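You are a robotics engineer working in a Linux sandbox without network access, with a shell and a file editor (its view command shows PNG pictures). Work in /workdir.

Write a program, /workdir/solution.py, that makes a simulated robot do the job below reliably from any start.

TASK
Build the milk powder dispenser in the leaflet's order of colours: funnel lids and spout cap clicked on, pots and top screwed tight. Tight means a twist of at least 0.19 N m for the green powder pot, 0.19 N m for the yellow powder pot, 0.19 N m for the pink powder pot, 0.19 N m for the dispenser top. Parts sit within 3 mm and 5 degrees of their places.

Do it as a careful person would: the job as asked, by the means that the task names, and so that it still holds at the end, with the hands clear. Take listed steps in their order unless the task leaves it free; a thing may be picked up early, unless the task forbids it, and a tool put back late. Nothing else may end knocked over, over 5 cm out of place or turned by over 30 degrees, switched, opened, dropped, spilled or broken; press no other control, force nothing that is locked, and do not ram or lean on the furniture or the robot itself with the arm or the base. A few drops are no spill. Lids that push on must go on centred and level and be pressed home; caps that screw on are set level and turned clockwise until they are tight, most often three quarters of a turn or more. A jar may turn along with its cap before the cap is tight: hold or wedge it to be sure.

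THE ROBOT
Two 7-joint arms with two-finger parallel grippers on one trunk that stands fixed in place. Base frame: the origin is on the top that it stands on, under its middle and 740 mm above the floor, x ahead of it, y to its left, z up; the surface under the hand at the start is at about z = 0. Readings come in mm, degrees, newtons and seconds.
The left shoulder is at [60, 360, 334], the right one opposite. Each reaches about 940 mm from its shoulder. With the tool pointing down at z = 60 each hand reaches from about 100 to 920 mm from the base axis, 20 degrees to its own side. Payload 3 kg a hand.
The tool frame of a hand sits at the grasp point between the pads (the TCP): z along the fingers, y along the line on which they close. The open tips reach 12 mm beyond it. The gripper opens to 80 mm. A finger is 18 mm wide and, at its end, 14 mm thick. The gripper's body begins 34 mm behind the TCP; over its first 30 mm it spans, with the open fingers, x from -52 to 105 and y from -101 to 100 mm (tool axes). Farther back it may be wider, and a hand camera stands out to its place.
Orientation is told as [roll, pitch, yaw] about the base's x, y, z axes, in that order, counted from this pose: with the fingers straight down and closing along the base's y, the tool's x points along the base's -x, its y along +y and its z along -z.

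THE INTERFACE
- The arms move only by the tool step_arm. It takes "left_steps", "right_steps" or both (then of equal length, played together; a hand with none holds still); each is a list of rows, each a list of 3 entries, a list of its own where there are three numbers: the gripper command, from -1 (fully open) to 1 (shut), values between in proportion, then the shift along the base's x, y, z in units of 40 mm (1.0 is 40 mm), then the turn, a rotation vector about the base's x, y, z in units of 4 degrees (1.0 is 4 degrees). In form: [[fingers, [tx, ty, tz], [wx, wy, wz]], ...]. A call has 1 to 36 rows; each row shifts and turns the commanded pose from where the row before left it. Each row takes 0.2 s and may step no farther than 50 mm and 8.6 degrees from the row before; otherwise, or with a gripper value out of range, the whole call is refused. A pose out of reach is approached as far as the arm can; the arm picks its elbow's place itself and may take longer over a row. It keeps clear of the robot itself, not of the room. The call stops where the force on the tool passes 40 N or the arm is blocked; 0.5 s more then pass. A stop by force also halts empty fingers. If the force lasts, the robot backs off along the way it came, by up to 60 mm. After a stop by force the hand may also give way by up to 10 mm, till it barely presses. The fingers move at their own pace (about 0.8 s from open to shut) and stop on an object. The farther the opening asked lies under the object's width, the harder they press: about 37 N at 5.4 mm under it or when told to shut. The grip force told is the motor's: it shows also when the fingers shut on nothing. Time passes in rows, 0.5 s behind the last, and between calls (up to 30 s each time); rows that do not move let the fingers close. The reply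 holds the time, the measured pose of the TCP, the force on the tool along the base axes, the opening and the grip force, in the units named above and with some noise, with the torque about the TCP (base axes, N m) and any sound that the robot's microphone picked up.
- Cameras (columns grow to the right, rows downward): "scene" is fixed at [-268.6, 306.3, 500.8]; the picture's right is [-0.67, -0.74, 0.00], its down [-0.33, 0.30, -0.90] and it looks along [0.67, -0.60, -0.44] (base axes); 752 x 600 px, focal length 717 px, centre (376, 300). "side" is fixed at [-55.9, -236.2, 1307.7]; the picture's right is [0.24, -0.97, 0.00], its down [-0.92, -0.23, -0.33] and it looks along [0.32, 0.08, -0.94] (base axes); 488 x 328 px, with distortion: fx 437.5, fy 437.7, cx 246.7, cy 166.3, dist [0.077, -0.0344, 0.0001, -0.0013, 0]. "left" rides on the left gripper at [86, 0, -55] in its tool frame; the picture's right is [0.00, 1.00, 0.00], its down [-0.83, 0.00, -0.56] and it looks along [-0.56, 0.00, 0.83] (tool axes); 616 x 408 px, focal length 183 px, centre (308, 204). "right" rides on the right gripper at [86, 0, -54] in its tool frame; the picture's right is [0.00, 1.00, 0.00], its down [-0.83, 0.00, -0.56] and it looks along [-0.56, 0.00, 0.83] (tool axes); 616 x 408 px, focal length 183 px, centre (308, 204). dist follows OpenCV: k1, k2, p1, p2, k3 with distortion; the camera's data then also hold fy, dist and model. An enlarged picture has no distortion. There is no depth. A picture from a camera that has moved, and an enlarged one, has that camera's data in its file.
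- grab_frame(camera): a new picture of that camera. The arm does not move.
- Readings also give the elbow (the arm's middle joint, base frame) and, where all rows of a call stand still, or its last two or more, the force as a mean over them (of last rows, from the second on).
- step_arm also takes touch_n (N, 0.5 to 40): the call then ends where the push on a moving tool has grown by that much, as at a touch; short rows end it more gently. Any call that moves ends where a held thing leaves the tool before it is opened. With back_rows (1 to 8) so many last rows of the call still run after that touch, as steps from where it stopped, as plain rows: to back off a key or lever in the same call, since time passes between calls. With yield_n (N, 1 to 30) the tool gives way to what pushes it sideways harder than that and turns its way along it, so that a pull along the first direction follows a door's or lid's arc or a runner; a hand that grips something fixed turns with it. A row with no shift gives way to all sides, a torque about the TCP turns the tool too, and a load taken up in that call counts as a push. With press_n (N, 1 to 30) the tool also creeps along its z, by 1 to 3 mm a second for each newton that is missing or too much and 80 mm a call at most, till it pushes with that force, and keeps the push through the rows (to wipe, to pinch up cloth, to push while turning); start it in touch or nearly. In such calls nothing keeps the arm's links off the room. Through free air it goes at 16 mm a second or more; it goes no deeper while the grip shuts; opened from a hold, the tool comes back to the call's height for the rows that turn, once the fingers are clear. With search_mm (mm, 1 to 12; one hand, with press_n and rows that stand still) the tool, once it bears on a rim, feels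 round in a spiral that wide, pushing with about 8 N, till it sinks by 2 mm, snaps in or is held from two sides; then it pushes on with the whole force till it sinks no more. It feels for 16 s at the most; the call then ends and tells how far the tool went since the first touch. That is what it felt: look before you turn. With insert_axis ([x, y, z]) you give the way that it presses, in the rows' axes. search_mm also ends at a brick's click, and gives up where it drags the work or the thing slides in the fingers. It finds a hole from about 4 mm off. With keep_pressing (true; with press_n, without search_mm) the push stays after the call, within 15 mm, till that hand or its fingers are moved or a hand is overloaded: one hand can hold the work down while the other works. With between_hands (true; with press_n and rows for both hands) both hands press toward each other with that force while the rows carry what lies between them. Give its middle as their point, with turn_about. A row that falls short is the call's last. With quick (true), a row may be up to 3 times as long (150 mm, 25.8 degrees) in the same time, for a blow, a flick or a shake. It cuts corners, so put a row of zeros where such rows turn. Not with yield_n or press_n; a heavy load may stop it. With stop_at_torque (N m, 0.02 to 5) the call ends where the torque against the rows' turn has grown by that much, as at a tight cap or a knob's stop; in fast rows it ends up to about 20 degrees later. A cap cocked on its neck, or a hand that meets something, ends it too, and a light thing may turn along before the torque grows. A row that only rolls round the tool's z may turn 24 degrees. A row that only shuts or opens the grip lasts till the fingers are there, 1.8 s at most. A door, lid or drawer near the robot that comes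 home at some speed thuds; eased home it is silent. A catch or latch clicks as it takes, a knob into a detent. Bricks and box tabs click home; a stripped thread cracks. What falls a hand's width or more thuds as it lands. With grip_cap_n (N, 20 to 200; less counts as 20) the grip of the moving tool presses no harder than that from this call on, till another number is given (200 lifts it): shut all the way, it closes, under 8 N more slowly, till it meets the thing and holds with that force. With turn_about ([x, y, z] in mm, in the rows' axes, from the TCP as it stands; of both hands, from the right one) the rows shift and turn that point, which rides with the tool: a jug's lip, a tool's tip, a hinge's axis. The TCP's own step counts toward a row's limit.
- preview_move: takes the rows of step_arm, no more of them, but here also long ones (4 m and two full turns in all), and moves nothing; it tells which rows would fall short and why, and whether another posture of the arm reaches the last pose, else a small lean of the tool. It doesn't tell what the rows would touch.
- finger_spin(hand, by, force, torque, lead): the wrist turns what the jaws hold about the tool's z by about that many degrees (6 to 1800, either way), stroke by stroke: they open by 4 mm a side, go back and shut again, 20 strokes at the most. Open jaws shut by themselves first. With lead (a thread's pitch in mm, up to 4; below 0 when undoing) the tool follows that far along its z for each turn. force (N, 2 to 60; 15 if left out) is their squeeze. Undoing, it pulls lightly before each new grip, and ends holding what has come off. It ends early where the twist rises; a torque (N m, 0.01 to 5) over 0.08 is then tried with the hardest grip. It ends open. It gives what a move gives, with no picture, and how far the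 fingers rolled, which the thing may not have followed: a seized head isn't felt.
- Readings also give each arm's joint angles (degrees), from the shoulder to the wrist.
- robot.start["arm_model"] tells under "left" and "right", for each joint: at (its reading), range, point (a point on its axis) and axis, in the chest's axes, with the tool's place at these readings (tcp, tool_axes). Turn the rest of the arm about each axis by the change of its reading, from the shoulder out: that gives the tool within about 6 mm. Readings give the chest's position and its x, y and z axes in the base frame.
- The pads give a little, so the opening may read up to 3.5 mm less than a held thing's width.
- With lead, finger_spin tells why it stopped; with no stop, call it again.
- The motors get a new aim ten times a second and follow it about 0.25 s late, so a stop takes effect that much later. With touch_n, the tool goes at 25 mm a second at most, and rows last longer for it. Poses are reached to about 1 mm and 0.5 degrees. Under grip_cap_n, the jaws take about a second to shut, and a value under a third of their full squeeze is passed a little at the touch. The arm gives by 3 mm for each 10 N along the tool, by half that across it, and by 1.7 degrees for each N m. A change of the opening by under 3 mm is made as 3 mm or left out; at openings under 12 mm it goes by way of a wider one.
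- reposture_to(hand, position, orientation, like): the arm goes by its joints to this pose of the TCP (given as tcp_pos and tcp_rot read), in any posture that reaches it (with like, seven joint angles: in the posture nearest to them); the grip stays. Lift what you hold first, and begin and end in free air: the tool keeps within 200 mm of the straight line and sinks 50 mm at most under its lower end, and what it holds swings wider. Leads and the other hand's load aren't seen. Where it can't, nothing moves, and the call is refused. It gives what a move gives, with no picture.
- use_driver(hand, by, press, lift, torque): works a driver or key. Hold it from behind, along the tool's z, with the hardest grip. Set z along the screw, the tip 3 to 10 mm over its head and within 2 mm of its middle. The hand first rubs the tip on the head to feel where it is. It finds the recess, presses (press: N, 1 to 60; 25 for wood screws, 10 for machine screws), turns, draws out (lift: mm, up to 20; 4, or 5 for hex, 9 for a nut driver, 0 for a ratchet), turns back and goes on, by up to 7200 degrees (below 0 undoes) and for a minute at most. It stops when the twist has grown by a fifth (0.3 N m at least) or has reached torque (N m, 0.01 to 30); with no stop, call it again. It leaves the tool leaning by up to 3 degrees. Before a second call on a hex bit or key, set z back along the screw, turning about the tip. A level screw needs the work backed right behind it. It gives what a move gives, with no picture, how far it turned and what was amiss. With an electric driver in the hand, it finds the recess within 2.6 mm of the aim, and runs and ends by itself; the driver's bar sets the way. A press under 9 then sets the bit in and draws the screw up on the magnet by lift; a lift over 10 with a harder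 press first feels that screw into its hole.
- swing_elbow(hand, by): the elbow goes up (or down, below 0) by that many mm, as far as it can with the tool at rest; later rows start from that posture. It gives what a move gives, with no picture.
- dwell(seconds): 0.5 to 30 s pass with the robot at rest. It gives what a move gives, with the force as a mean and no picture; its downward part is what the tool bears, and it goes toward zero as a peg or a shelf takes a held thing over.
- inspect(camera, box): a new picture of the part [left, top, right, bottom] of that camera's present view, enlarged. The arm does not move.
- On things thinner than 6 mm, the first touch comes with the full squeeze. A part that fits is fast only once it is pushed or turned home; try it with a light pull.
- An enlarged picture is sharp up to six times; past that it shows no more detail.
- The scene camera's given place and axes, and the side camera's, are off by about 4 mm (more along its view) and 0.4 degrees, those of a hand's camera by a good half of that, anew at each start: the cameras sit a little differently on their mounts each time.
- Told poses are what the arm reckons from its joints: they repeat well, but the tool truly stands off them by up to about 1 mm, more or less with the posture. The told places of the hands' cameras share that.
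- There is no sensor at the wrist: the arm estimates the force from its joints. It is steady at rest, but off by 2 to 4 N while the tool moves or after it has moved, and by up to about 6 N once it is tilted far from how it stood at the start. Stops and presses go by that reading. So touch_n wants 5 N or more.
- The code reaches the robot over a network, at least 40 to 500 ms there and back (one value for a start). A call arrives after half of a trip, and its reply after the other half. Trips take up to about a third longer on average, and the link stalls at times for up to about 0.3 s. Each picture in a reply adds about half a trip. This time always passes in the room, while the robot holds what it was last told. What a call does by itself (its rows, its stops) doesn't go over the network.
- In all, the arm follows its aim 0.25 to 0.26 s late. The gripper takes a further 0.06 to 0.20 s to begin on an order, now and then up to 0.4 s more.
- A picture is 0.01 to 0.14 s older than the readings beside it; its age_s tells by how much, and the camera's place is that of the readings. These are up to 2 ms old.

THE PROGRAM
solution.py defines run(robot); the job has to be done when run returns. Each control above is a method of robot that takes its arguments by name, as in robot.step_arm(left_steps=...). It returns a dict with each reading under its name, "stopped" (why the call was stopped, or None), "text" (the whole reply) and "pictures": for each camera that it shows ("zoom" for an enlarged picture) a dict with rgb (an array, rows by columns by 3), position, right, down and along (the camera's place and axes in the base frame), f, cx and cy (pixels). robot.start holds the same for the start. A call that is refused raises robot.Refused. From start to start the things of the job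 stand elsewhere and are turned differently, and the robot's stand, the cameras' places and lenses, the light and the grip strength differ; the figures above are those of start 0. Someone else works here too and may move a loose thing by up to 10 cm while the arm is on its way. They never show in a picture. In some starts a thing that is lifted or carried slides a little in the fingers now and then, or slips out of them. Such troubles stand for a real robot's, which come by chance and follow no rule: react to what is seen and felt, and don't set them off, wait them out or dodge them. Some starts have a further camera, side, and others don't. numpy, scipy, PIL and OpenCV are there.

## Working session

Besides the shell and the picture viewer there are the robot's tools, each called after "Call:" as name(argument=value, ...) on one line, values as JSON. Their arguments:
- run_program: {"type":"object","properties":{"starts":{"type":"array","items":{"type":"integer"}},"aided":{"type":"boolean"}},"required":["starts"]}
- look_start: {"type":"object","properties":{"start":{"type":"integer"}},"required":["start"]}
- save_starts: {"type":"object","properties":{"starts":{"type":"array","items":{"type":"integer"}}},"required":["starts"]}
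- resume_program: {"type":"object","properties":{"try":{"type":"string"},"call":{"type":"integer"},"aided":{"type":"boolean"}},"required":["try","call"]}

Start 0 reads:
time: 0.0
left_tcp_pos: [568.1, -9.4, 360.6]
left_tcp_rot: [0.0, 0.0, 0.0]
left_wrist_force: [0.0, 0.0, 0.0]
left_moment: [0.0, 0.0, 0.0]
left_grip_width: 80.0
left_finger_force: 0.0
left_joint angles: [34.9, 13.0, 1.3, 97.3, -0.3, 69.8, 36.2]
left_elbow: [183.1, 272.0, 623.0]
right_tcp_pos: [375.3, -557.6, 266.3]
right_tcp_rot: [0.0, 0.0, 0.0]
right_wrist_force: [0.0, 0.0, 0.0]
right_moment: [0.0, 0.0, 0.0]
right_grip_width: 80.0
right_finger_force: 0.0
right_joint angles: [-35.2, -26.1, 3.2, 155.6, 1.8, 50.4, -33.5]
right_elbow: [10.0, -319.0, 653.8]
chest position: [0.1, 0.1, 333.9]
chest axes: [[1.0, 0.0002, 0.0], [-0.0002, 1.0, 0.0], [0.0, 0.0, 1.0]]
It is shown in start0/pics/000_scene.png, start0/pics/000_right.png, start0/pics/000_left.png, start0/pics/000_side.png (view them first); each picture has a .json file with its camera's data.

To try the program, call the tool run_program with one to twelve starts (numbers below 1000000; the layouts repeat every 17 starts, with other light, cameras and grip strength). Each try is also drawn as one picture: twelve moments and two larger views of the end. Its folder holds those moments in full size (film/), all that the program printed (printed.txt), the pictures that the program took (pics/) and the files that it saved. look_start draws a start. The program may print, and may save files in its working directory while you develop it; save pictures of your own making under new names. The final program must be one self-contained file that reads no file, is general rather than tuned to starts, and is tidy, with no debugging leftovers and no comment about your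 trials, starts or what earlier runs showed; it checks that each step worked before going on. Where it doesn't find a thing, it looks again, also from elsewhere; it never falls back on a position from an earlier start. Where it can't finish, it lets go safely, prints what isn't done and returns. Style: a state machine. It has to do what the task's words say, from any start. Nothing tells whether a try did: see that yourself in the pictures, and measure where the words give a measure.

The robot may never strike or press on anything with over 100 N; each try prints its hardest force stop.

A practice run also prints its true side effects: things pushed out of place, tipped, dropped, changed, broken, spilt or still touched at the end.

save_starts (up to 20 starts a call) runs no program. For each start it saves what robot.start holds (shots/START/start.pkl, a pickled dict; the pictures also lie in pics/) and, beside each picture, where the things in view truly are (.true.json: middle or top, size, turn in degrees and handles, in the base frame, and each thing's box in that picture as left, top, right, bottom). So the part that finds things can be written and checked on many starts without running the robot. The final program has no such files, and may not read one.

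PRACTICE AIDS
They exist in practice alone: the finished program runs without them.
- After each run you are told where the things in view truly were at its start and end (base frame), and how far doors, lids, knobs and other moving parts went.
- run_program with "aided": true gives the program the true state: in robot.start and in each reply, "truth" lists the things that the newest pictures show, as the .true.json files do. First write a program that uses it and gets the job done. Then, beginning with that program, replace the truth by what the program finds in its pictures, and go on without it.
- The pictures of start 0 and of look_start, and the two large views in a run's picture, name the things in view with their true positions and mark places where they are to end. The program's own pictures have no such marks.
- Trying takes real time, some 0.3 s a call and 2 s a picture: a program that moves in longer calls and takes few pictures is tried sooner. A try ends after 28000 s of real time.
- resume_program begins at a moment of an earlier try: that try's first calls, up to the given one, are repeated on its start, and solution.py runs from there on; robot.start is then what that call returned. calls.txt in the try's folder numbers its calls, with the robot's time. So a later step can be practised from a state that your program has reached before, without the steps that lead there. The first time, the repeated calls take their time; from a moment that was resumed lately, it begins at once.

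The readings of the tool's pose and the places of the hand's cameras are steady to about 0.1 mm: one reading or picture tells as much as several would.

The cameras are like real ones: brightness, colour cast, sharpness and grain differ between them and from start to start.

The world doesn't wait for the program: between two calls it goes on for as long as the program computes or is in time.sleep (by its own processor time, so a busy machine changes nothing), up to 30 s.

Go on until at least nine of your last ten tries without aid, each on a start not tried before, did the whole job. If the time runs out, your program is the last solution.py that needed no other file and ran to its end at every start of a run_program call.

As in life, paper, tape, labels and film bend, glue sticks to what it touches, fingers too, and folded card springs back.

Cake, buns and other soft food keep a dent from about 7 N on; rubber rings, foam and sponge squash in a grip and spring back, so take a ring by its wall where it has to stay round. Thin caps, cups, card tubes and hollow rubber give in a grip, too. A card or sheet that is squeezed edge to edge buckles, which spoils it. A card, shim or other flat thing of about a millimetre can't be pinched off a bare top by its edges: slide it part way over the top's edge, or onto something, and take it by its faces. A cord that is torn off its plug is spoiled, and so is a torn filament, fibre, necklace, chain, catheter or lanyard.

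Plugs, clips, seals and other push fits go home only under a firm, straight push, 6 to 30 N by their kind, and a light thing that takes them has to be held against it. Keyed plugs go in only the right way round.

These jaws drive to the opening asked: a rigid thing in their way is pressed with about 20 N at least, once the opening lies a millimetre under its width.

```bash
cd /workdir && ls -laR . | head -60 && cat start0/pics/*.json; nproc; python3 -c "import cv2, scipy, numpy; print(cv2.__version__, scipy.__version__, numpy.__version__)"; pip list 2>/dev/null
```

```text
.:
total 16
drwxr-xr-x  4 agent agent 4096 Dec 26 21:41 .
drwxr-xr-x 22 root  root  4096 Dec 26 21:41 ..
drwxr-xr-x  2 agent agent 4096 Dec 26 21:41 pics
drwxr-xr-x  3 agent agent 4096 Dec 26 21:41 start0

./pics:
total 8
drwxr-xr-x 2 agent agent 4096 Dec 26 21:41 .
drwxr-xr-x 4 agent agent 4096 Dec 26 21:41 ..

./start0:
total 12
drwxr-xr-x 3 agent agent 4096 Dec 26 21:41 .
drwxr-xr-x 4 agent agent 4096 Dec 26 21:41 ..
drwxr-xr-x 2 agent agent 4096 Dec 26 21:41 pics

./start0/pics:
total 1536
drwxr-xr-x 2 agent agent   4096 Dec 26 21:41 .
drwxr-xr-x 3 agent agent   4096 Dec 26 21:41 ..
-rw-r--r-- 1 agent agent    192 Jan  1  1970 000_left.json
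-rw-r--r-- 1 agent agent 294094 Jan  1  1970 000_left.png
-rw-r--r-- 1 agent agent    194 Jan  1  1970 000_right.json
-rw-r--r-- 1 agent agent 381438 Jan  1  1970 000_right.png
-rw-r--r-- 1 agent agent    196 Jan  1  1970 000_scene.json
-rw-r--r-- 1 agent agent 634569 Jan  1  1970 000_scene.png
-rw-r--r-- 1 agent agent    274 Jan  1  1970 000_side.json
-rw-r--r-- 1 agent agent 230501 Jan  1  1970 000_side.png
{"position": [483.3, -9.7, 415.1], "right": [0.0003, 1.0, -0.0011], "down": [0.8269, 0.0004, 0.5624], "along": [0.5624, -0.0012, -0.8269], "f": 183.4, "cx": 308.0, "cy": 204.0, "age_s": 0.031}{"position": [290.9, -558.4, 320.6], "right": [0.0001, 1.0, -0.0016], "down": [0.8265, 0.0009, 0.5629], "along": [0.5629, -0.0014, -0.8265], "f": 183.4, "cx": 308.0, "cy": 204.0, "age_s": 0.026}{"position": [-268.6, 306.3, 500.8], "right": [-0.6709, -0.7415, 0.0], "down": [-0.3275, 0.2963, -0.8972], "along": [0.6653, -0.602, -0.4417], "f": 716.9, "cx": 376.0, "cy": 300.0, "age_s": 0.049}{"position": [-55.9, -236.2, 1307.7], "right": [0.2392, -0.971, 0.0], "down": [-0.9161, -0.2257, -0.3315], "along": [0.3219, 0.0793, -0.9435], "f": 437.5, "cx": 246.7, "cy": 166.3, "fy": 437.7, "dist": [0.077, -0.0344, 0.0001, -0.0013, 0], "model": "radial", "age_s": 0.026}2
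4.12.0 1.16.1 2.3.5
```

View /workdir/start0/pics/000_scene.png

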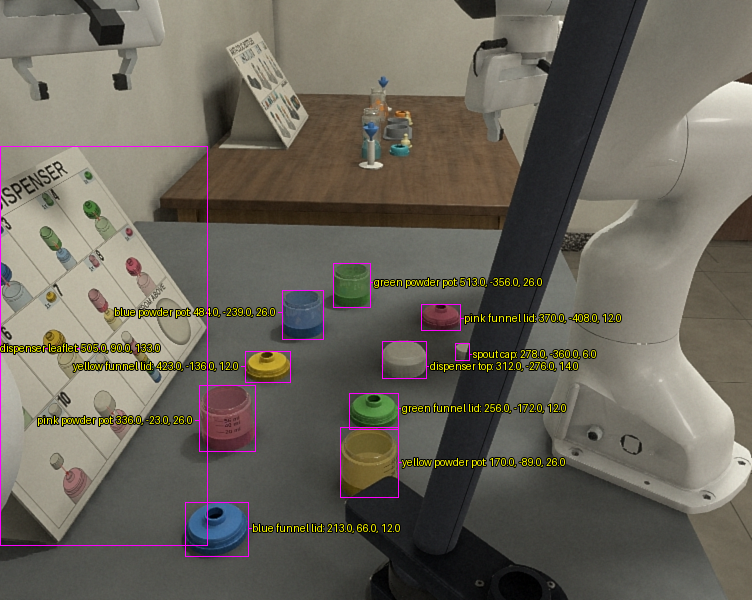

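View /workdir/start0/pics/000_right.png

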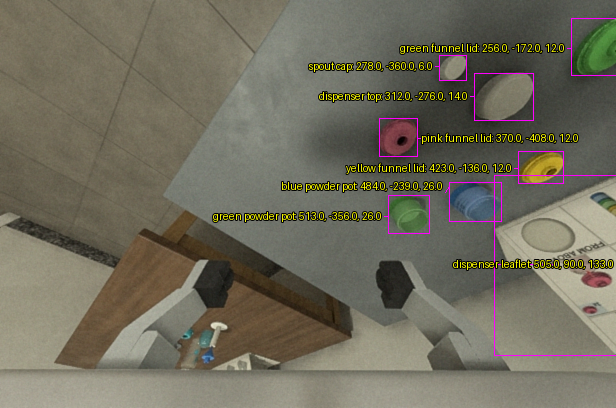

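View /workdir/start0/pics/000_left.png

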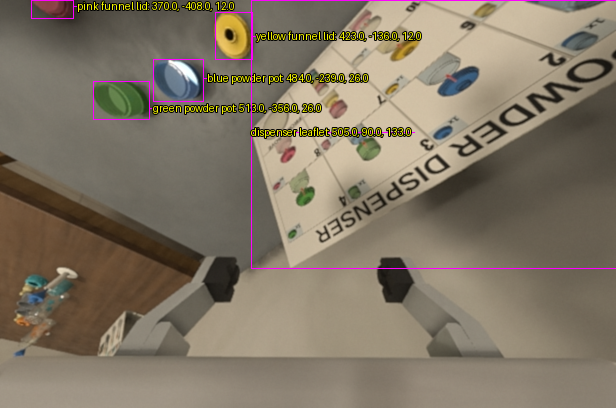

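View /workdir/start0/pics/000_side.png

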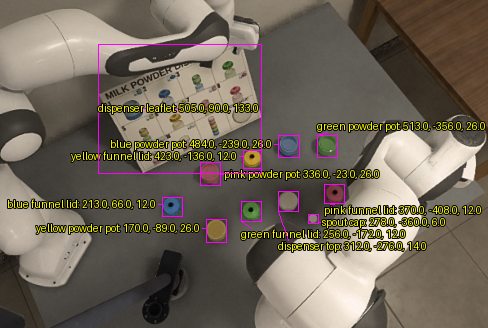

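Call:
save_starts(starts=[0,1,2,3,4,5,6,7,8,9,10,11,12,13,14,15,16])

```text
shots/0: start.pkl, pics/000_scene.true.json, pics/000_right.true.json, pics/000_left.true.json, pics/000_side.true.json
shots/1: start.pkl, pics/000_scene.true.json, pics/000_right.true.json, pics/000_left.true.json, pics/000_side.true.json
shots/2: start.pkl, pics/000_scene.true.json, pics/000_right.true.json, pics/000_left.true.json, pics/000_side.true.json
shots/3: start.pkl, pics/000_scene.true.json, pics/000_right.true.json, pics/000_left.true.json, pics/000_side.true.json
shots/4: start.pkl, pics/000_scene.true.json, pics/000_right.true.json, pics/000_left.true.json, pics/000_side.true.json
shots/5: start.pkl, pics/000_scene.true.json, pics/000_right.true.json, pics/000_left.true.json, pics/000_side.true.json
shots/6: start.pkl, pics/000_scene.true.json, pics/000_right.true.json, pics/000_left.true.json, pics/000_side.true.json
shots/7: start.pkl, pics/000_scene.true.json, pics/000_right.true.json, pics/000_left.true.json, pics/000_side.true.json
shots/8: start.pkl, pics/000_scene.true.json, pics/000_right.true.json, pics/000_left.true.json, pics/000_side.true.json
shots/9: start.pkl, pics/000_scene.true.json, pics/000_right.true.json, pics/000_left.true.json, pics/000_side.true.json
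shots/10: start.pkl, pics/000_scene.true.json, pics/000_right.true.json, pics/000_left.true.json, pics/000_side.true.json
shots/11: start.pkl, pics/000_scene.true.json, pics/000_right.true.json, pics/000_left.true.json, pics/000_side.true.json
shots/12: start.pkl, pics/000_scene.true.json, pics/000_right.true.json, pics/000_left.true.json, pics/000_side.true.json
shots/13: start.pkl, pics/000_scene.true.json, pics/000_right.true.json, pics/000_left.true.json, pics/000_side.true.json
shots/14: start.pkl, pics/000_scene.true.json, pics/000_right.true.json, pics/000_left.true.json, pics/000_side.true.json
shots/15: start.pkl, pics/000_scene.true.json, pics/000_right.true.json, pics/000_left.true.json, pics/000_side.true.json
shots/16: start.pkl, pics/000_scene.true.json, pics/000_right.true.json, pics/000_left.true.json, pics/000_side.true.json
```

```bash
cd /workdir && ls shots/0 shots/0/pics && cat shots/0/pics/000_scene.true.json && python3 -c "
import pickle
s=pickle.load(open('shots/0/start.pkl','rb'))
for k,v in s.items():
    if k=='pictures':
        for c,p in v.items(): print(c,{a:(b if a!='rgb' else b.shape) for a,b in p.items()})
    else: print(k,':',v)
"; free -g
```

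```text
shots/0:
pics
start.pkl

shots/0/pics:
000_left.json
000_left.png
000_left.true.json
000_right.json
000_right.png
000_right.true.json
000_scene.json
000_scene.png
000_scene.true.json
000_side.json
000_side.png
000_side.true.json
{"time_s": 0.0, "things": [{"name": "blue powder pot", "centre": [484.0, -239.0, 26.0], "size": [58.0, 58.0, 52.0], "yaw": 4.0, "tilt": 0, "foot_top_z": [0.0, 52.0], "box": [282, 290, 323, 339]}, {"name": "blue funnel lid", "centre": [213.0, 66.0, 12.0], "size": [58.0, 58.0, 24.0], "yaw": -110.0, "tilt": 0, "foot_top_z": [0.0, 24.0], "box": [185, 502, 248, 556]}, {"name": "green powder pot", "centre": [513.0, -356.0, 26.0], "size": [58.0, 58.0, 52.0], "yaw": 35.0, "tilt": 0, "foot_top_z": [0.0, 52.0], "box": [333, 263, 370, 307]}, {"name": "green funnel lid", "centre": [256.0, -172.0, 12.0], "size": [58.0, 58.0, 24.0], "yaw": 108.0, "tilt": 0, "foot_top_z": [0.0, 24.0], "box": [349, 393, 398, 429]}, {"name": "yellow powder pot", "centre": [170.0, -89.0, 26.0], "size": [58.0, 58.0, 52.0], "yaw": -77.0, "tilt": 0, "foot_top_z": [0.0, 52.0], "box": [340, 427, 398, 497]}, {"name": "yellow funnel lid", "centre": [423.0, -136.0, 12.0], "size": [58.0, 58.0, 24.0], "yaw": 23.0, "tilt": 0, "foot_top_z": [0.0, 24.0], "box": [245, 351, 290, 382]}, {"name": "pink powder pot", "centre": [336.0, -23.0, 26.0], "size": [58.0, 58.0, 52.0], "yaw": -119.0, "tilt": 0, "foot_top_z": [0.0, 52.0], "box": [199, 385, 255, 451]}, {"name": "pink funnel lid", "centre": [370.0, -408.0, 12.0], "size": [58.0, 58.0, 24.0], "yaw": -148.0, "tilt": 0, "foot_top_z": [0.0, 24.0], "box": [421, 304, 460, 330]}, {"name": "spout cap", "centre": [278.0, -360.0, 6.0], "size": [27.0, 27.0, 12.0], "yaw": 124.0, "tilt": 0, "foot_top_z": [0.0, 12.0], "box": [455, 343, 469, 360]}, {"name":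 "dispenser top", "centre": [312.0, -276.0, 14.0], "size": [58.0, 58.0, 28.0], "yaw": 163.0, "tilt": 0, "foot_top_z": [0.0, 28.0], "box": [382, 341, 426, 378]}, {"name": "dispenser leaflet", "centre": [505.0, 90.0, 133.0], "size": [420.0, 193.0, 265.0], "yaw": -49.0, "tilt": 0, "foot_top_z": [0.0, 265.0], "box": [0, 146, 207, 545]}]}stopped : None
text : time: 0.0
left_tcp_pos: [568.1, -9.4, 360.6]
left_tcp_rot: [0.0, 0.0, 0.0]
left_wrist_force: [0.0, 0.0, 0.0]
left_moment: [0.0, 0.0, 0.0]
left_grip_width: 80.0
left_finger_force: 0.0
left_joint angles: [34.9, 13.0, 1.3, 97.3, -0.3, 69.8, 36.2]
left_elbow: [183.1, 272.0, 623.0]
right_tcp_pos: [375.3, -557.6, 266.3]
right_tcp_rot: [0.0, 0.0, 0.0]
right_wrist_force: [0.0, 0.0, 0.0]
right_moment: [0.0, 0.0, 0.0]
right_grip_width: 80.0
right_finger_force: 0.0
right_joint angles: [-35.2, -26.1, 3.2, 155.6, 1.8, 50.4, -33.5]
right_elbow: [10.0, -319.0, 653.8]
chest position: [0.1, 0.1, 333.9]
chest axes: [[1.0, 0.0002, 0.0], [-0.0002, 1.0, 0.0], [0.0, 0.0, 1.0]]
time : 0.0
left_tcp_pos : [568.1, -9.4, 360.6]
left_tcp_rot : [0.0, 0.0, 0.0]
left_wrist_force : [0.0, 0.0, 0.0]
left_moment : [0.0, 0.0, 0.0]
left_grip_width : 80.0
left_finger_force : 0.0
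left_joint angles : [34.9, 13.0, 1.3, 97.3, -0.3, 69.8, 36.2]
left_elbow : [183.1, 272.0, 623.0]
right_tcp_pos : [375.3, -557.6, 266.3]
right_tcp_rot : [0.0, 0.0, 0.0]
right_wrist_force : [0.0, 0.0, 0.0]
right_moment : [0.0, 0.0, 0.0]
right_grip_width : 80.0
right_finger_force : 0.0
right_joint angles : [-35.2, -26.1, 3.2, 155.6, 1.8, 50.4, -33.5]
right_elbow : [10.0, -319.0, 653.8]
chest position : [0.1, 0.1, 333.9]
chest axes : [[1.0, 0.0002, 0.0], [-0.0002, 1.0, 0.0], [0.0, 0.0, 1.0]]
scene {'position': array([-268.6,  306.3,  500.8]), 'right': array([-0.6709, -0.7415,  0.    ]), 'down': array([-0.3275,  0.2963, -0.8972]), 'along': array([ 0.6653, -0.602 , -0.4417]), 'f': 716.9, 'cx': 376.0, 'cy': 300.0, 'age_s': 0.049, 'rgb': (600, 752, 3)}
right {'position': array([ 290.9, -558.4,  320.6]), 'right': array([ 1.0e-04,  1.0e+00, -1.6e-03]), 'down': array([0.8265, 0.0009, 0.5629]), 'along': array([ 0.5629, -0.0014, -0.8265]), 'f': 183.4, 'cx': 308.0, 'cy': 204.0, 'age_s': 0.026, 'rgb': (408, 616, 3)}
left {'position': array([483.3,  -9.7, 415.1]), 'right': array([ 3.0e-04,  1.0e+00, -1.1e-03]), 'down': array([8.269e-01, 4.000e-04, 5.624e-01]), 'along': array([ 0.5624, -0.0012, -0.8269]), 'f': 183.4, 'cx': 308.0, 'cy': 204.0, 'age_s': 0.031, 'rgb': (408, 616, 3)}
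side {'position': array([ -55.9, -236.2, 1307.7]), 'right': array([ 0.2392, -0.971 ,  0.    ]), 'down': array([-0.9161, -0.2257, -0.3315]), 'along': array([ 0.3219,  0.0793, -0.9435]), 'f': 437.5, 'cx': 246.7, 'cy': 166.3, 'fy': 437.7, 'dist': array([ 0.077 , -0.0344,  0.0001, -0.0013,  0.    ]), 'model': 'radial', 'age_s': 0.026, 'rgb': (328, 488, 3)}
arm_model : {'left': {'at': [34.92, 13.0, 1.25, 97.26, -0.32, 69.76, 36.23], 'range': [[-164.0, 164.0], [-99.0, 99.0], [-164.0, 164.0], [6.0, 174.0], [-164.0, 164.0], [-33.0, 179.0], [-209.0, 119.0]], 'point': [[60.0, 360.0, 0.0], [60.0, 360.0, 0.0], [118.3, 319.3, 307.9], [183.2, 271.8, 289.4], [497.0, 42.3, 233.8], [497.0, 42.3, 233.8], [568.0, -9.7, 126.8]], 'axis': [[0.0, 0.0, -1.0], [0.5724, 0.82, 0.0], [-0.1845, 0.1288, -0.9744], [0.5897, 0.8076, -0.0049], [-0.7566, 0.5546, 0.3463], [0.5913, 0.8065, 0.0003], [0.0001, -0.0005, 1.0]], 'slides': [False, False, False, False, False, False, False], 'tcp': [567.9, -9.6, 26.8], 'tool_axes': [[-1.0, 0.0003, 0.0001], [0.0003, 1.0, 0.0005], [-0.0001, 0.0005, -1.0]]}, 'right': {'at': [-35.17, -26.08, 3.16, 155.63, 1.81, 50.4, -33.46], 'range': [[-164.0, 164.0], [-99.0, 99.0], [-164.0, 164.0], [6.0, 174.0], [-164.0, 164.0], [-33.0, 179.0], [-209.0, 119.0]], 'point': [[60.0, -360.0, 0.0], [60.0, -360.0, 0.0], [-53.6, -280.0, 283.9], [9.5, -318.9, 320.1], [301.7, -509.0, 139.0], [301.7, -509.0, 139.0], [375.2, -557.5, 32.1]], 'axis': [[0.0, 0.0, 1.0], [0.5759, 0.8175, 0.0], [-0.3594, 0.2532, 0.8982], [0.5346, 0.8448, -0.0242], [0.643, -0.4252, -0.637], [0.5516, 0.8341, 0.0001], [0.0006, -0.0002, -1.0]], 'slides': [False, False, False, False, False, False, False], 'tcp': [375.2, -557.6, -67.9], 'tool_axes': [[-1.0, 0.0003, -0.0006], [0.0003, 1.0, -0.0002], [0.0006, -0.0002, -1.0]]}}
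               total        used        free      shared  buff/cache   available
Mem:               3           0           3           0           0           3
Swap:              0           0           0
```

```bash
cd /workdir && mkdir -p tmp && cat > tmp/sheet.py <<'E'
import pickle, json, numpy as np, cv2, glob, os
for cam,sc,cols in (('scene',0.62,4),('side',1.0,4),('left',0.75,4),('right',0.75,4)):
    ims=[]
    for i in range(17):
        s=pickle.load(open(f'shots/{i}/start.pkl','rb'))
        if cam not in s['pictures']: print(i,'no',cam); continue
        im=s['pictures'][cam]['rgb'][:,:,::-1].copy()
        if not ims: W,H=int(im.shape[1]*sc),int(im.shape[0]*sc)
        im=cv2.resize(im,(W,H),interpolation=cv2.INTER_AREA)
        cv2.putText(im,str(i),(5,25),0,0.8,(0,0,255),2); ims.append(im)
    while len(ims)%cols: ims.append(ims[0]*0)
    cv2.imwrite(f'tmp/sheet_{cam}.png',np.vstack([np.hstack(ims[i:i+cols]) for i in range(0,len(ims),cols)]))
for i in range(17):
    s=pickle.load(open(f'shots/{i}/start.pkl','rb'))
    T={}
    for f in glob.glob(f'shots/{i}/pics/*.true.json'):
        for t in json.load(open(f))['things']: T[t['name']]=t
    print(i,s['left_tcp_pos'],s['left_tcp_rot'],s['right_tcp_pos'],s['right_tcp_rot'],s['chest position'],s['arm_model']['left']['point'][0],s['arm_model']['right']['point'][0])
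    for c,p in s['pictures'].items(): print('   ',c,p['rgb'].shape,p['position'],p['along'],p['f'],p.get('dist'))
    for n,t in sorted(T.items()): print('      ',n,t['centre'],t['size'],t['yaw'],t['tilt'])
E
python3 tmp/sheet.py
```

```text
0 [568.1, -9.4, 360.6] [0.0, 0.0, 0.0] [375.3, -557.6, 266.3] [0.0, 0.0, 0.0] [0.1, 0.1, 333.9] [60.0, 360.0, 0.0] [60.0, -360.0, 0.0]
    scene (600, 752, 3) [-268.6  306.3  500.8] [ 0.6653 -0.602  -0.4417] 716.9 None
    right (408, 616, 3) [ 290.9 -558.4  320.6] [ 0.5629 -0.0014 -0.8265] 183.4 None
    left (408, 616, 3) [483.3  -9.7 415.1] [ 0.5624 -0.0012 -0.8269] 183.4 None
    side (328, 488, 3) [ -55.9 -236.2 1307.7] [ 0.3219  0.0793 -0.9435] 437.5 [ 0.077  -0.0344  0.0001 -0.0013  0.    ]
       blue funnel lid [213.0, 66.0, 12.0] [58.0, 58.0, 24.0] -110.0 0
       blue powder pot [484.0, -239.0, 26.0] [58.0, 58.0, 52.0] 4.0 0
       dispenser leaflet [505.0, 90.0, 133.0] [420.0, 193.0, 265.0] -49.0 0
       dispenser top [312.0, -276.0, 14.0] [58.0, 58.0, 28.0] 163.0 0
       green funnel lid [256.0, -172.0, 12.0] [58.0, 58.0, 24.0] 108.0 0
       green powder pot [513.0, -356.0, 26.0] [58.0, 58.0, 52.0] 35.0 0
       pink funnel lid [370.0, -408.0, 12.0] [58.0, 58.0, 24.0] -148.0 0
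       pink powder pot [336.0, -23.0, 26.0] [58.0, 58.0, 52.0] -119.0 0
       spout cap [278.0, -360.0, 6.0] [27.0, 27.0, 12.0] 124.0 0
       yellow funnel lid [423.0, -136.0, 12.0] [58.0, 58.0, 24.0] 23.0 0
       yellow powder pot [170.0, -89.0, 26.0] [58.0, 58.0, 52.0] -77.0 0
1 [485.9, 4.1, 260.6] [-0.1, 0.0, 0.1] [434.0, -423.9, 331.3] [0.0, -0.1, 0.1] [-0.1, 0.2, 334.0] [60.0, 360.0, 0.0] [60.0, -360.0, 0.0]
    scene (600, 752, 3) [ 431.9 -984.3  515.2] [-0.1403  0.8765 -0.4605] 707.8 None
    right (408, 616, 3) [ 348.  -425.7  385.4] [ 5.635e-01  4.000e-04 -8.262e-01] 183.4 None
    left (408, 616, 3) [400.2   3.1 315. ] [ 5.625e-01 -1.000e-04 -8.267e-01] 183.4 None
    side (328, 488, 3) [ -64.3 -118.1 1015.2] [ 0.2772  0.0079 -0.9608] 296.9 [ 0.077  -0.0344  0.0001 -0.0013  0.    ]
       blue funnel lid [310.0, -314.0, 12.0] [58.0, 58.0, 24.0] 175.0 0
       blue powder pot [202.0, -92.0, 26.0] [58.0, 58.0, 52.0] -131.0 0
       dispenser leaflet [498.0, 93.0, 133.0] [420.0, 193.0, 265.0] -58.0 0
       dispenser top [247.0, 59.0, 14.0] [58.0, 58.0, 28.0] 28.0 0
       green funnel lid [404.0, -169.0, 12.0] [58.0, 58.0, 24.0] -51.0 0
       green powder pot [455.0, -479.0, 26.0] [58.0, 58.0, 52.0] 62.0 0
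       pink funnel lid [368.0, -408.0, 12.0] [58.0, 58.0, 24.0] 152.0 0
       pink powder pot [517.0, -219.0, 26.0] [58.0, 58.0, 52.0] 24.0 0
       spout cap [106.0, 38.0, 6.0] [27.0, 27.0, 12.0] -113.0 0
       yellow funnel lid [176.0, -213.0, 12.0] [58.0, 58.0, 24.0] 51.0 0
       yellow powder pot [58.0, 98.0, 26.0] [58.0, 58.0, 52.0] -75.0 0
2 [629.0, -41.3, 323.8] [0.0, 0.0, 0.0] [378.8, -420.8, 326.1] [0.0, 0.0, 0.0] [0.1, 0.2, 334.0] [60.0, 360.0, 0.0] [60.0, -360.0, 0.0]
    scene (600, 752, 3) [-376.   291.2  316.8] [ 0.7509 -0.6219 -0.2223] 660.1 None
    right (408, 616, 3) [ 294.5 -419.8  380.3] [ 0.5632 -0.001  -0.8262] 183.4 None
    left (408, 616, 3) [544.  -40.5 378.1] [ 5.630e-01 -8.000e-04 -8.265e-01] 183.4 None
    side (328, 488, 3) [ 47.6 -97.2 996.5] [ 0.2622 -0.0119 -0.9649] 309.2 [ 0.077  -0.0344  0.0001 -0.0013  0.    ]
       blue funnel lid [273.0, 65.0, 12.0] [58.0, 58.0, 24.0] -50.0 0
       blue powder pot [154.0, -219.0, 26.0] [58.0, 58.0, 52.0] 64.0 0
       dispenser leaflet [592.0, 16.0, 133.0] [420.0, 193.0, 265.0] -54.0 0
       dispenser top [318.0, -213.0, 14.0] [58.0, 58.0, 28.0] 46.0 0
       green funnel lid [262.0, -280.0, 12.0] [58.0, 58.0, 24.0] -165.0 0
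       green powder pot [476.0, -384.0, 26.0] [58.0, 58.0, 52.0] -157.0 0
       pink funnel lid [436.0, -252.0, 12.0] [58.0, 58.0, 24.0] -172.0 0
       pink powder pot [320.0, -66.0, 26.0] [58.0, 58.0, 52.0] -3.0 0
       spout cap [73.0, -157.0, 6.0] [27.0, 27.0, 12.0] -119.0 0
       yellow funnel lid [230.0, -173.0, 12.0] [58.0, 58.0, 24.0] 56.0 0
       yellow powder pot [156.0, -10.0, 26.0] [58.0, 58.0, 52.0] 64.0 0
3 [485.1, -0.2, 344.5] [0.0, 0.0, 0.0] [394.6, -455.2, 347.2] [0.0, 0.0, 0.0] [0.0, 0.0, 334.0] [60.0, 360.0, 0.0] [60.0, -360.0, 0.0]
    scene (600, 752, 3) [  731.5 -1527.2   545.7] [-0.2639  0.9127 -0.3119] 824.2 None
    right (408, 616, 3) [ 309.4 -454.4  401.5] [ 5.625e-01 -1.000e-04 -8.267e-01] 183.4 None
    left (408, 616, 3) [399.8   0.5 399. ] [ 0.5629 -0.0009 -0.8265] 183.4 None
    side (328, 488, 3) [ 451.1 -253.8 1175.4] [-0.0775 -0.0679 -0.9947] 437.5 [ 0.077  -0.0344  0.0001 -0.0013  0.    ]
       blue funnel lid [229.0, 159.0, 12.0] [58.0, 58.0, 24.0] 69.0 0
       blue powder pot [489.0, -266.0, 26.0] [58.0, 58.0, 52.0] 75.0 0
       dispenser leaflet [536.0, -5.0, 133.0] [420.0, 193.0, 265.0] -43.0 0
       dispenser top [142.0, 5.0, 14.0] [58.0, 58.0, 28.0] -92.0 0
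       green funnel lid [327.0, -251.0, 12.0] [58.0, 58.0, 24.0] -62.0 0
       green powder pot [620.0, -551.0, 26.0] [58.0, 58.0, 52.0] -151.0 0
       pink funnel lid [490.0, -472.0, 12.0] [58.0, 58.0, 24.0] 84.0 0
       pink powder pot [424.0, -356.0, 26.0] [58.0, 58.0, 52.0] 19.0 0
       spout cap [418.0, -178.0, 6.0] [27.0, 27.0, 12.0] -39.0 0
       yellow funnel lid [201.0, -96.0, 12.0] [58.0, 58.0, 24.0] -152.0 0
       yellow powder pot [127.0, -212.0, 26.0] [58.0, 58.0, 52.0] 155.0 0
4 [484.1, -32.2, 293.0] [0.1, 0.0, -0.1] [363.3, -565.4, 284.4] [0.0, 0.0, 0.0] [0.2, -0.1, 334.0] [60.0, 360.0, 0.0] [60.0, -360.0, 0.0]
    scene (600, 752, 3) [ 430.9 1059.2  658.1] [-0.0947 -0.9044 -0.416 ] 824.2 None
    right (408, 616, 3) [ 278.6 -564.4  338.7] [ 5.627e-01  5.000e-04 -8.267e-01] 183.4 None
    left (408, 616, 3) [399.1 -31.4 347.4] [ 5.631e-01  4.000e-04 -8.264e-01] 183.4 None
    side (328, 488, 3) [ -89.1   56.7 1103.5] [ 0.2979 -0.1429 -0.9438] 333.8 [ 0.077  -0.0344  0.0001 -0.0013  0.    ]
       blue funnel lid [332.0, -184.0, 12.0] [58.0, 58.0, 24.0] -180.0 0
       blue powder pot [41.0, -168.0, 26.0] [58.0, 58.0, 52.0] 31.0 0
       dispenser leaflet [587.0, -245.0, 133.0] [420.0, 193.0, 265.0] -87.0 0
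       dispenser top [175.0, 49.0, 14.0] [58.0, 58.0, 28.0] 106.0 0
       green funnel lid [130.0, -45.0, 12.0] [58.0, 58.0, 24.0] 75.0 0
       green powder pot [290.0, -345.0, 26.0] [58.0, 58.0, 52.0] -118.0 0
       pink funnel lid [231.0, -232.0, 12.0] [58.0, 58.0, 24.0] -124.0 0
       pink powder pot [309.0, -97.0, 26.0] [58.0, 58.0, 52.0] 115.0 0
       spout cap [415.0, -194.0, 6.0] [27.0, 27.0, 12.0] -113.0 0
       yellow funnel lid [528.0, 117.0, 12.0] [58.0, 58.0, 24.0] 130.0 0
       yellow powder pot [207.0, 217.0, 26.0] [58.0, 58.0, 52.0] -27.0 0
5 [484.6, -27.9, 356.7] [0.0, 0.0, 0.0] [367.6, -438.4, 356.5] [0.0, 0.0, 0.0] [0.1, -0.0, 334.0] [60.0, 360.0, 0.0] [60.0, -360.0, 0.0]
    scene (600, 752, 3) [  521.1 -1070.9   415.9] [-0.2259  0.928  -0.2964] 740.3 None
    right (408, 616, 3) [ 282.5 -437.1  410.9] [ 5.609e-01 -3.000e-04 -8.279e-01] 183.4 None
    left (408, 616, 3) [399.6 -27.3 411.2] [ 5.607e-01 -5.000e-04 -8.280e-01] 183.4 None
    side (328, 488, 3) [ 102.  -514.5 1395.9] [ 0.1381  0.2024 -0.9695] 437.5 [ 0.077  -0.0344  0.0001 -0.0013  0.    ]
       blue funnel lid [167.0, -243.0, 12.0] [58.0, 58.0, 24.0] 141.0 0
       blue powder pot [283.0, -322.0, 26.0] [58.0, 58.0, 52.0] 49.0 0
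       dispenser leaflet [493.0, 57.0, 133.0] [420.0, 193.0, 265.0] -42.0 0
       dispenser top [321.0, -209.0, 14.0] [58.0, 58.0, 28.0] -58.0 0
       green funnel lid [419.0, -248.0, 12.0] [58.0, 58.0, 24.0] 138.0 0
       green powder pot [627.0, -363.0, 26.0] [58.0, 58.0, 52.0] -107.0 0
       pink funnel lid [580.0, -263.0, 12.0] [58.0, 58.0, 24.0] -61.0 0
       pink powder pot [401.0, -87.0, 26.0] [58.0, 58.0, 52.0] -154.0 0
       spout cap [273.0, -108.0, 6.0] [27.0, 27.0, 12.0] -106.0 0
       yellow funnel lid [169.0, -23.0, 12.0] [58.0, 58.0, 24.0] 89.0 0
       yellow powder pot [142.0, 113.0, 26.0] [58.0, 58.0, 52.0] -106.0 0
6 [598.3, -81.5, 303.8] [0.0, 0.0, 0.0] [361.8, -398.4, 284.2] [0.0, 0.0, 0.0] [-0.1, -0.1, 334.1] [60.0, 360.0, 0.0] [60.0, -360.0, 0.0]
    scene (600, 752, 3) [  305.4 -1100.5   577.8] [ 0.1162  0.8789 -0.4627] 824.2 None
    right (408, 616, 3) [ 276.1 -397.1  338.6] [ 5.635e-01  1.000e-04 -8.261e-01] 183.4 None
    left (408, 616, 3) [512.3 -80.8 358.4] [ 5.631e-01 -7.000e-04 -8.264e-01] 183.4 None
    side (328, 488, 3) [ 409.8  -25.1 1135.6] [-0.1474 -0.2335 -0.9611] 400.9 [ 0.077  -0.0344  0.0001 -0.0013  0.    ]
       blue funnel lid [188.0, -156.0, 12.0] [58.0, 58.0, 24.0] 41.0 0
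       blue powder pot [346.0, -264.0, 26.0] [58.0, 58.0, 52.0] 62.0 0
       dispenser leaflet [527.0, 7.0, 133.0] [420.0, 193.0, 265.0] -44.0 0
       dispenser top [407.0, -172.0, 14.0] [58.0, 58.0, 28.0] 86.0 0
       green funnel lid [292.0, -352.0, 12.0] [58.0, 58.0, 24.0] -123.0 0
       green powder pot [437.0, -442.0, 26.0] [58.0, 58.0, 52.0] -85.0 0
       pink funnel lid [645.0, -478.0, 12.0] [58.0, 58.0, 24.0] -131.0 0
       pink powder pot [519.0, -294.0, 26.0] [58.0, 58.0, 52.0] -1.0 0
       spout cap [264.0, -170.0, 6.0] [27.0, 27.0, 12.0] 132.0 0
       yellow funnel lid [62.0, 180.0, 12.0] [58.0, 58.0, 24.0] 125.0 0
       yellow powder pot [192.0, 84.0, 26.0] [58.0, 58.0, 52.0] -165.0 0
7 [579.5, -34.5, 362.7] [0.0, 0.0, -0.1] [390.5, -546.5, 259.5] [0.0, 0.0, 0.0] [-0.1, -0.1, 334.1] [60.0, 360.0, 0.0] [60.0, -360.0, 0.0]
    scene (600, 752, 3) [ 482.  -975.2  384.2] [-0.2202  0.9213 -0.3204] 652.6 None
    right (408, 616, 3) [ 303.6 -545.7  314.1] [ 0.5619 -0.0015 -0.8272] 183.4 None
    left (408, 616, 3) [493.1 -34.  417.2] [ 0.5618 -0.0018 -0.8272] 183.4 None
    side (328, 488, 3) [  97.5 -277.7 1095.4] [ 0.1727  0.2484 -0.9531] 437.5 [ 0.077  -0.0344  0.0001 -0.0013  0.    ]
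       blue funnel lid [-114.0, 136.0, 12.0] [58.0, 58.0, 24.0] 19.0 0
       blue powder pot [240.0, -269.0, 26.0] [58.0, 58.0, 52.0] -34.0 0
       dispenser leaflet [592.0, 14.0, 133.0] [420.0, 193.0, 265.0] -37.0 0
       dispenser top [194.0, -167.0, 14.0] [58.0, 58.0, 28.0] 136.0 0
       green funnel lid [416.0, -331.0, 12.0] [58.0, 58.0, 24.0] -6.0 0
       green powder pot [502.0, -185.0, 26.0] [58.0, 58.0, 52.0] -9.0 0
       pink funnel lid [352.0, -207.0, 12.0] [58.0, 58.0, 24.0] 136.0 0
       pink powder pot [299.0, -1.0, 26.0] [58.0, 58.0, 52.0] -32.0 0
       spout cap [93.0, -202.0, 6.0] [27.0, 27.0, 12.0] -15.0 0
       yellow funnel lid [300.0, -128.0, 12.0] [58.0, 58.0, 24.0] 20.0 0
       yellow powder pot [152.0, 68.0, 26.0] [58.0, 58.0, 52.0] 128.0 0
8 [533.2, 171.2, 316.7] [0.0, 0.0, 0.0] [523.5, -300.8, 346.7] [0.0, 0.0, 0.1] [-0.1, 0.1, 334.1] [60.0, 360.0, 0.0] [60.0, -360.0, 0.0]
    scene (600, 752, 3) [ 417.7 -960.5  482.3] [ 0.0014  0.9112 -0.412 ] 814.9 None
    right (408, 616, 3) [ 438.9 -302.2  401. ] [ 0.5621  0.002  -0.827 ] 183.4 None
    left (408, 616, 3) [448.2 170.3 371. ] [ 0.5627  0.0018 -0.8267] 183.4 None
    side (328, 488, 3) [ 315.2   70.3 1131.5] [-0.0568 -0.1802 -0.982 ] 370.0 [ 0.077  -0.0344  0.0001 -0.0013  0.    ]
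       blue funnel lid [123.0, 44.0, 12.0] [58.0, 58.0, 24.0] 137.0 0
       blue powder pot [428.0, -190.0, 26.0] [58.0, 58.0, 52.0] 136.0 0
       dispenser leaflet [560.0, 71.0, 133.0] [420.0, 193.0, 265.0] -47.0 0
       dispenser top [122.0, -193.0, 14.0] [58.0, 58.0, 28.0] -140.0 0
       green funnel lid [563.0, -376.0, 12.0] [58.0, 58.0, 24.0] -155.0 0
       green powder pot [658.0, -294.0, 26.0] [58.0, 58.0, 52.0] -72.0 0
       pink funnel lid [314.0, -164.0, 12.0] [58.0, 58.0, 24.0] -87.0 0
       pink powder pot [342.0, -34.0, 26.0] [58.0, 58.0, 52.0] 88.0 0
       spout cap [280.0, 124.0, 6.0] [27.0, 27.0, 12.0] -98.0 0
       yellow funnel lid [223.0, -57.0, 12.0] [58.0, 58.0, 24.0] 120.0 0
       yellow powder pot [41.0, 188.0, 26.0] [58.0, 58.0, 52.0] -40.0 0
9 [542.0, 23.2, 282.7] [-0.1, -0.1, 0.0] [366.0, -382.7, 347.4] [0.0, 0.0, 0.0] [0.1, -0.0, 334.0] [60.0, 360.0, 0.0] [60.0, -360.0, 0.0]
    scene (600, 752, 3) [  547.5 -1053.6   451.6] [-0.248  0.899 -0.361] 809.0 None
    right (408, 616, 3) [ 281.2 -382.1  402. ] [ 0.5635  0.0012 -0.8261] 183.4 None
    left (408, 616, 3) [456.7  23.9 337. ] [ 5.644e-01 -4.000e-04 -8.254e-01] 183.4 None
    side (328, 488, 3) [ 589.8 -144.3 1432.9] [-0.2117 -0.0698 -0.9748] 437.5 [ 0.077  -0.0344  0.0001 -0.0013  0.    ]
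       blue funnel lid [317.0, -129.0, 12.0] [58.0, 58.0, 24.0] 158.0 0
       blue powder pot [426.0, -110.0, 26.0] [58.0, 58.0, 52.0] 44.0 0
       dispenser leaflet [521.0, 71.0, 133.0] [420.0, 193.0, 265.0] -40.0 0
       dispenser top [167.0, -282.0, 14.0] [58.0, 58.0, 28.0] -134.0 0
       green funnel lid [311.0, -287.0, 12.0] [58.0, 58.0, 24.0] 21.0 0
       green powder pot [591.0, -356.0, 26.0] [58.0, 58.0, 52.0] 73.0 0
       pink funnel lid [488.0, -193.0, 12.0] [58.0, 58.0, 24.0] 165.0 0
       pink powder pot [438.0, -487.0, 26.0] [58.0, 58.0, 52.0] -62.0 0
       spout cap [101.0, -87.0, 6.0] [27.0, 27.0, 12.0] 130.0 0
       yellow funnel lid [163.0, -12.0, 12.0] [58.0, 58.0, 24.0] 88.0 0
       yellow powder pot [154.0, 135.0, 26.0] [58.0, 58.0, 52.0] 165.0 0
10 [484.0, 29.1, 365.5] [-0.1, 0.0, 0.0] [443.9, -345.2, 299.5] [0.0, 0.0, 0.1] [0.1, 0.0, 333.9] [60.0, 360.0, 0.0] [60.0, -360.0, 0.0]
    scene (600, 752, 3) [-525.1  -47.1  508. ] [ 0.9138 -0.047  -0.4034] 824.2 None
    right (408, 616, 3) [ 359.1 -344.   353.9] [ 0.5626 -0.     -0.8267] 183.4 None
    left (408, 616, 3) [398.8  30.1 419.9] [ 0.562  -0.0009 -0.8271] 183.4 None
    side (328, 488, 3) [ 501.2 -196.2 1071.6] [-0.2179 -0.0439 -0.975 ] 352.7 [ 0.077  -0.0344  0.0001 -0.0013  0.    ]
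       blue funnel lid [295.0, -195.0, 12.0] [58.0, 58.0, 24.0] 71.0 0
       blue powder pot [288.0, 90.0, 26.0] [58.0, 58.0, 52.0] 97.0 0
       dispenser leaflet [565.0, 49.0, 133.0] [420.0, 193.0, 265.0] -47.0 0
       dispenser top [189.0, -247.0, 14.0] [58.0, 58.0, 28.0] 33.0 0
       green funnel lid [408.0, -77.0, 12.0] [58.0, 58.0, 24.0] -48.0 0
       green powder pot [488.0, -228.0, 26.0] [58.0, 58.0, 52.0] 88.0 0
       pink funnel lid [380.0, -252.0, 12.0] [58.0, 58.0, 24.0] -45.0 0
       pink powder pot [528.0, -473.0, 26.0] [58.0, 58.0, 52.0] -22.0 0
       spout cap [227.0, -134.0, 6.0] [27.0, 27.0, 12.0] -24.0 0
       yellow funnel lid [134.0, -63.0, 12.0] [58.0, 58.0, 24.0] -148.0 0
       yellow powder pot [162.0, 151.0, 26.0] [58.0, 58.0, 52.0] -85.0 0
11 [531.2, -54.1, 312.8] [0.1, -0.1, 0.0] [379.1, -584.6, 279.7] [0.0, 0.0, 0.0] [0.2, -0.0, 333.9] [60.0, 360.0, 0.0] [60.0, -360.0, 0.0]
    scene (600, 752, 3) [  710.7 -1360.    608.8] [-0.2819  0.8701 -0.4044] 824.2 None
    right (408, 616, 3) [ 293.5 -583.3  334.3] [ 5.630e-01  3.000e-04 -8.264e-01] 183.4 None
    left (408, 616, 3) [445.3 -53.7 367.1] [ 5.640e-01  5.000e-04 -8.258e-01] 183.4 None
    side (328, 488, 3) [ 187.8 -144.7 1149.6] [ 0.2088  0.     -0.978 ] 386.7 [ 0.077  -0.0344  0.0001 -0.0013  0.    ]
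       blue funnel lid [114.0, 204.0, 12.0] [58.0, 58.0, 24.0] -163.0 0
       blue powder pot [259.0, -236.0, 26.0] [58.0, 58.0, 52.0] 164.0 0
       dispenser leaflet [557.0, -11.0, 133.0] [420.0, 193.0, 265.0] -45.0 0
       dispenser top [288.0, 6.0, 14.0] [58.0, 58.0, 28.0] -103.0 0
       green funnel lid [228.0, -407.0, 12.0] [58.0, 58.0, 24.0] 107.0 0
       green powder pot [672.0, -314.0, 26.0] [58.0, 58.0, 52.0] 67.0 0
       pink funnel lid [438.0, -463.0, 12.0] [58.0, 58.0, 24.0] 52.0 0
       pink powder pot [224.0, -92.0, 26.0] [58.0, 58.0, 52.0] -68.0 0
       spout cap [364.0, -197.0, 6.0] [27.0, 27.0, 12.0] -55.0 0
       yellow funnel lid [419.0, -87.0, 12.0] [58.0, 58.0, 24.0] 38.0 0
       yellow powder pot [100.0, -168.0, 26.0] [58.0, 58.0, 52.0] -159.0 0
12 [538.8, -85.1, 284.1] [0.0, 0.0, 0.1] [330.9, -419.0, 337.3] [-0.1, 0.0, -0.1] [-0.0, 0.0, 333.9] [60.0, 360.0, 0.0] [60.0, -360.0, 0.0]
    scene (600, 752, 3) [-927.1  205.3  461.1] [ 0.9502 -0.1974 -0.2412] 824.2 None
    right (408, 616, 3) [ 243.6 -419.6  391.5] [ 0.5623 -0.0042 -0.8269] 183.4 None
    left (408, 616, 3) [452.2 -86.  338.5] [ 0.5624 -0.002  -0.8268] 183.4 None
    side (328, 488, 3) [ -91.8 -105.  1041.4] [ 0.4446 -0.0479 -0.8944] 368.7 [ 0.077  -0.0344  0.0001 -0.0013  0.    ]
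       blue funnel lid [104.0, 182.0, 12.0] [58.0, 58.0, 24.0] 131.0 0
       blue powder pot [379.0, -277.0, 26.0] [58.0, 58.0, 52.0] 164.0 0
       dispenser leaflet [516.0, 114.0, 133.0] [420.0, 193.0, 265.0] -47.0 0
       dispenser top [392.0, -156.0, 14.0] [58.0, 58.0, 28.0] 103.0 0
       green funnel lid [567.0, -384.0, 12.0] [58.0, 58.0, 24.0] -62.0 0
       green powder pot [644.0, -265.0, 26.0] [58.0, 58.0, 52.0] -38.0 0
       pink funnel lid [482.0, -213.0, 12.0] [58.0, 58.0, 24.0] 122.0 0
       pink powder pot [237.0, -263.0, 26.0] [58.0, 58.0, 52.0] -174.0 0
       spout cap [72.0, -227.0, 6.0] [27.0, 27.0, 12.0] -153.0 0
       yellow funnel lid [229.0, -29.0, 12.0] [58.0, 58.0, 24.0] -79.0 0
       yellow powder pot [207.0, 149.0, 26.0] [58.0, 58.0, 52.0] 132.0 0
13 [485.0, -2.4, 264.4] [0.0, 0.0, 0.1] [381.7, -531.8, 312.7] [0.0, 0.0, 0.0] [0.2, 0.1, 334.1] [60.0, 360.0, 0.0] [60.0, -360.0, 0.0]
    scene (600, 752, 3) [  677.5 -1028.1   329. ] [-0.3984  0.8778 -0.2661] 824.2 None
    right (408, 616, 3) [ 295.1 -530.7  367.1] [ 5.623e-01 -5.000e-04 -8.269e-01] 183.4 None
    left (408, 616, 3) [399.   -1.9 319.1] [ 0.5624  0.     -0.8269] 183.4 None
    side (328, 488, 3) [ 123.3 -157.5 1119.5] [ 0.1554  0.0013 -0.9878] 305.5 [ 0.077  -0.0344  0.0001 -0.0013  0.    ]
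       blue funnel lid [144.0, -191.0, 12.0] [58.0, 58.0, 24.0] 83.0 0
       blue powder pot [261.0, -145.0, 26.0] [58.0, 58.0, 52.0] 72.0 0
       dispenser leaflet [496.0, 60.0, 133.0] [420.0, 193.0, 265.0] -48.0 0
       dispenser top [37.0, 158.0, 14.0] [58.0, 58.0, 28.0] -15.0 0
       green funnel lid [305.0, -6.0, 12.0] [58.0, 58.0, 24.0] -179.0 0
       green powder pot [381.0, -297.0, 26.0] [58.0, 58.0, 52.0] 51.0 0
       pink funnel lid [496.0, -367.0, 12.0] [58.0, 58.0, 24.0] -33.0 0
       pink powder pot [594.0, -471.0, 26.0] [58.0, 58.0, 52.0] -54.0 0
       spout cap [232.0, -251.0, 6.0] [27.0, 27.0, 12.0] -48.0 0
       yellow funnel lid [217.0, 70.0, 12.0] [58.0, 58.0, 24.0] -60.0 0
       yellow powder pot [100.0, 83.0, 26.0] [58.0, 58.0, 52.0] -154.0 0
14 [547.5, -5.4, 269.7] [0.0, 0.0, 0.0] [348.1, -489.5, 329.4] [0.0, 0.0, 0.0] [-0.1, 0.1, 334.0] [60.0, 360.0, 0.0] [60.0, -360.0, 0.0]
    scene (600, 752, 3) [ 633.  -920.   474.7] [-0.2939  0.843  -0.4504] 824.2 None
    right (408, 616, 3) [ 263.6 -490.6  383.6] [ 0.5623  0.0009 -0.8269] 183.4 None
    left (408, 616, 3) [462.1  -5.9 324.2] [ 5.624e-01  4.000e-04 -8.269e-01] 183.4 None
    side (328, 488, 3) [ 184.7 -305.5 1124.3] [ 0.1281  0.2248 -0.9659] 416.5 [ 0.077  -0.0344  0.0001 -0.0013  0.    ]
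       blue funnel lid [-109.0, 191.0, 12.0] [58.0, 58.0, 24.0] -141.0 0
       blue powder pot [220.0, -203.0, 26.0] [58.0, 58.0, 52.0] 117.0 0
       dispenser leaflet [515.0, 116.0, 133.0] [420.0, 193.0, 265.0] -43.0 0
       dispenser top [190.0, -4.0, 14.0] [58.0, 58.0, 28.0] -83.0 0
       green funnel lid [479.0, -105.0, 12.0] [58.0, 58.0, 24.0] -28.0 0
       green powder pot [489.0, -274.0, 26.0] [58.0, 58.0, 52.0] -114.0 0
       pink funnel lid [271.0, -342.0, 12.0] [58.0, 58.0, 24.0] -140.0 0
       pink powder pot [586.0, -365.0, 26.0] [58.0, 58.0, 52.0] 30.0 0
       spout cap [388.0, -245.0, 6.0] [27.0, 27.0, 12.0] 75.0 0
       yellow funnel lid [273.0, 113.0, 12.0] [58.0, 58.0, 24.0] 10.0 0
       yellow powder pot [117.0, 78.0, 26.0] [58.0, 58.0, 52.0] -51.0 0
15 [544.8, 141.8, 323.0] [0.0, 0.0, 0.0] [444.1, -341.2, 331.3] [0.0, 0.0, -0.1] [-0.0, -0.2, 334.0] [60.0, 360.0, 0.0] [60.0, -360.0, 0.0]
    scene (600, 752, 3) [ 450.9 -879.6  450.3] [-0.1977  0.9121 -0.3593] 824.2 None
    right (408, 616, 3) [ 357.1 -342.   385.7] [ 0.5632  0.0009 -0.8263] 183.4 None
    left (408, 616, 3) [458.4 141.  377.3] [ 5.632e-01  4.000e-04 -8.263e-01] 183.4 None
    side (328, 488, 3) [  40.3 -111.3 1104. ] [ 0.2296  0.1048 -0.9676] 415.9 [ 0.077  -0.0344  0.0001 -0.0013  0.    ]
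       blue funnel lid [510.0, 345.0, 12.0] [58.0, 58.0, 24.0] -80.0 0
       blue powder pot [217.0, -60.0, 26.0] [58.0, 58.0, 52.0] -115.0 0
       dispenser leaflet [601.0, -105.0, 133.0] [420.0, 193.0, 265.0] -96.0 0
       dispenser top [184.0, 83.0, 14.0] [58.0, 58.0, 28.0] 5.0 0
       green funnel lid [350.0, -178.0, 12.0] [58.0, 58.0, 24.0] -73.0 0
       green powder pot [257.0, -317.0, 26.0] [58.0, 58.0, 52.0] -165.0 0
       pink funnel lid [144.0, -178.0, 12.0] [58.0, 58.0, 24.0] 45.0 0
       pink powder pot [382.0, -330.0, 26.0] [58.0, 58.0, 52.0] 97.0 0
       spout cap [346.0, 99.0, 6.0] [27.0, 27.0, 12.0] -85.0 0
       yellow funnel lid [405.0, -87.0, 12.0] [58.0, 58.0, 24.0] 120.0 0
       yellow powder pot [295.0, 339.0, 26.0] [58.0, 58.0, 52.0] 45.0 0
16 [557.9, -42.8, 360.6] [0.0, 0.0, 0.0] [390.5, -472.6, 311.5] [0.0, 0.0, 0.2] [-0.0, -0.0, 334.2] [60.0, 360.0, 0.0] [60.0, -360.0, 0.0]
    scene (600, 752, 3) [  793.5 -1000.2   390.1] [-0.5282  0.7914 -0.3078] 800.6 None
    right (408, 616, 3) [ 305.4 -473.9  365.8] [ 5.621e-01  2.000e-04 -8.271e-01] 183.4 None
    left (408, 616, 3) [472.8 -43.4 414.8] [ 5.625e-01 -5.000e-04 -8.268e-01] 183.4 None
    side (328, 488, 3) [ 119.3   -6.9 1096.1] [ 0.2434 -0.1435 -0.9592] 307.2 [ 0.077  -0.0344  0.0001 -0.0013  0.    ]
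       blue funnel lid [120.0, 160.0, 12.0] [58.0, 58.0, 24.0] 118.0 0
       blue powder pot [202.0, -259.0, 26.0] [58.0, 58.0, 52.0] -75.0 0
       dispenser leaflet [477.0, 122.0, 133.0] [420.0, 193.0, 265.0] -35.0 0
       dispenser top [137.0, -50.0, 14.0] [58.0, 58.0, 28.0] 81.0 0
       green funnel lid [400.0, -243.0, 12.0] [58.0, 58.0, 24.0] -154.0 0
       green powder pot [584.0, -469.0, 26.0] [58.0, 58.0, 52.0] 105.0 0
       pink funnel lid [496.0, -291.0, 12.0] [58.0, 58.0, 24.0] 121.0 0
       pink powder pot [343.0, -54.0, 26.0] [58.0, 58.0, 52.0] -110.0 0
       spout cap [298.0, -250.0, 6.0] [27.0, 27.0, 12.0] 84.0 0
       yellow funnel lid [489.0, -159.0, 12.0] [58.0, 58.0, 24.0] -139.0 0
       yellow powder pot [240.0, 71.0, 26.0] [58.0, 58.0, 52.0] -14.0 0
```

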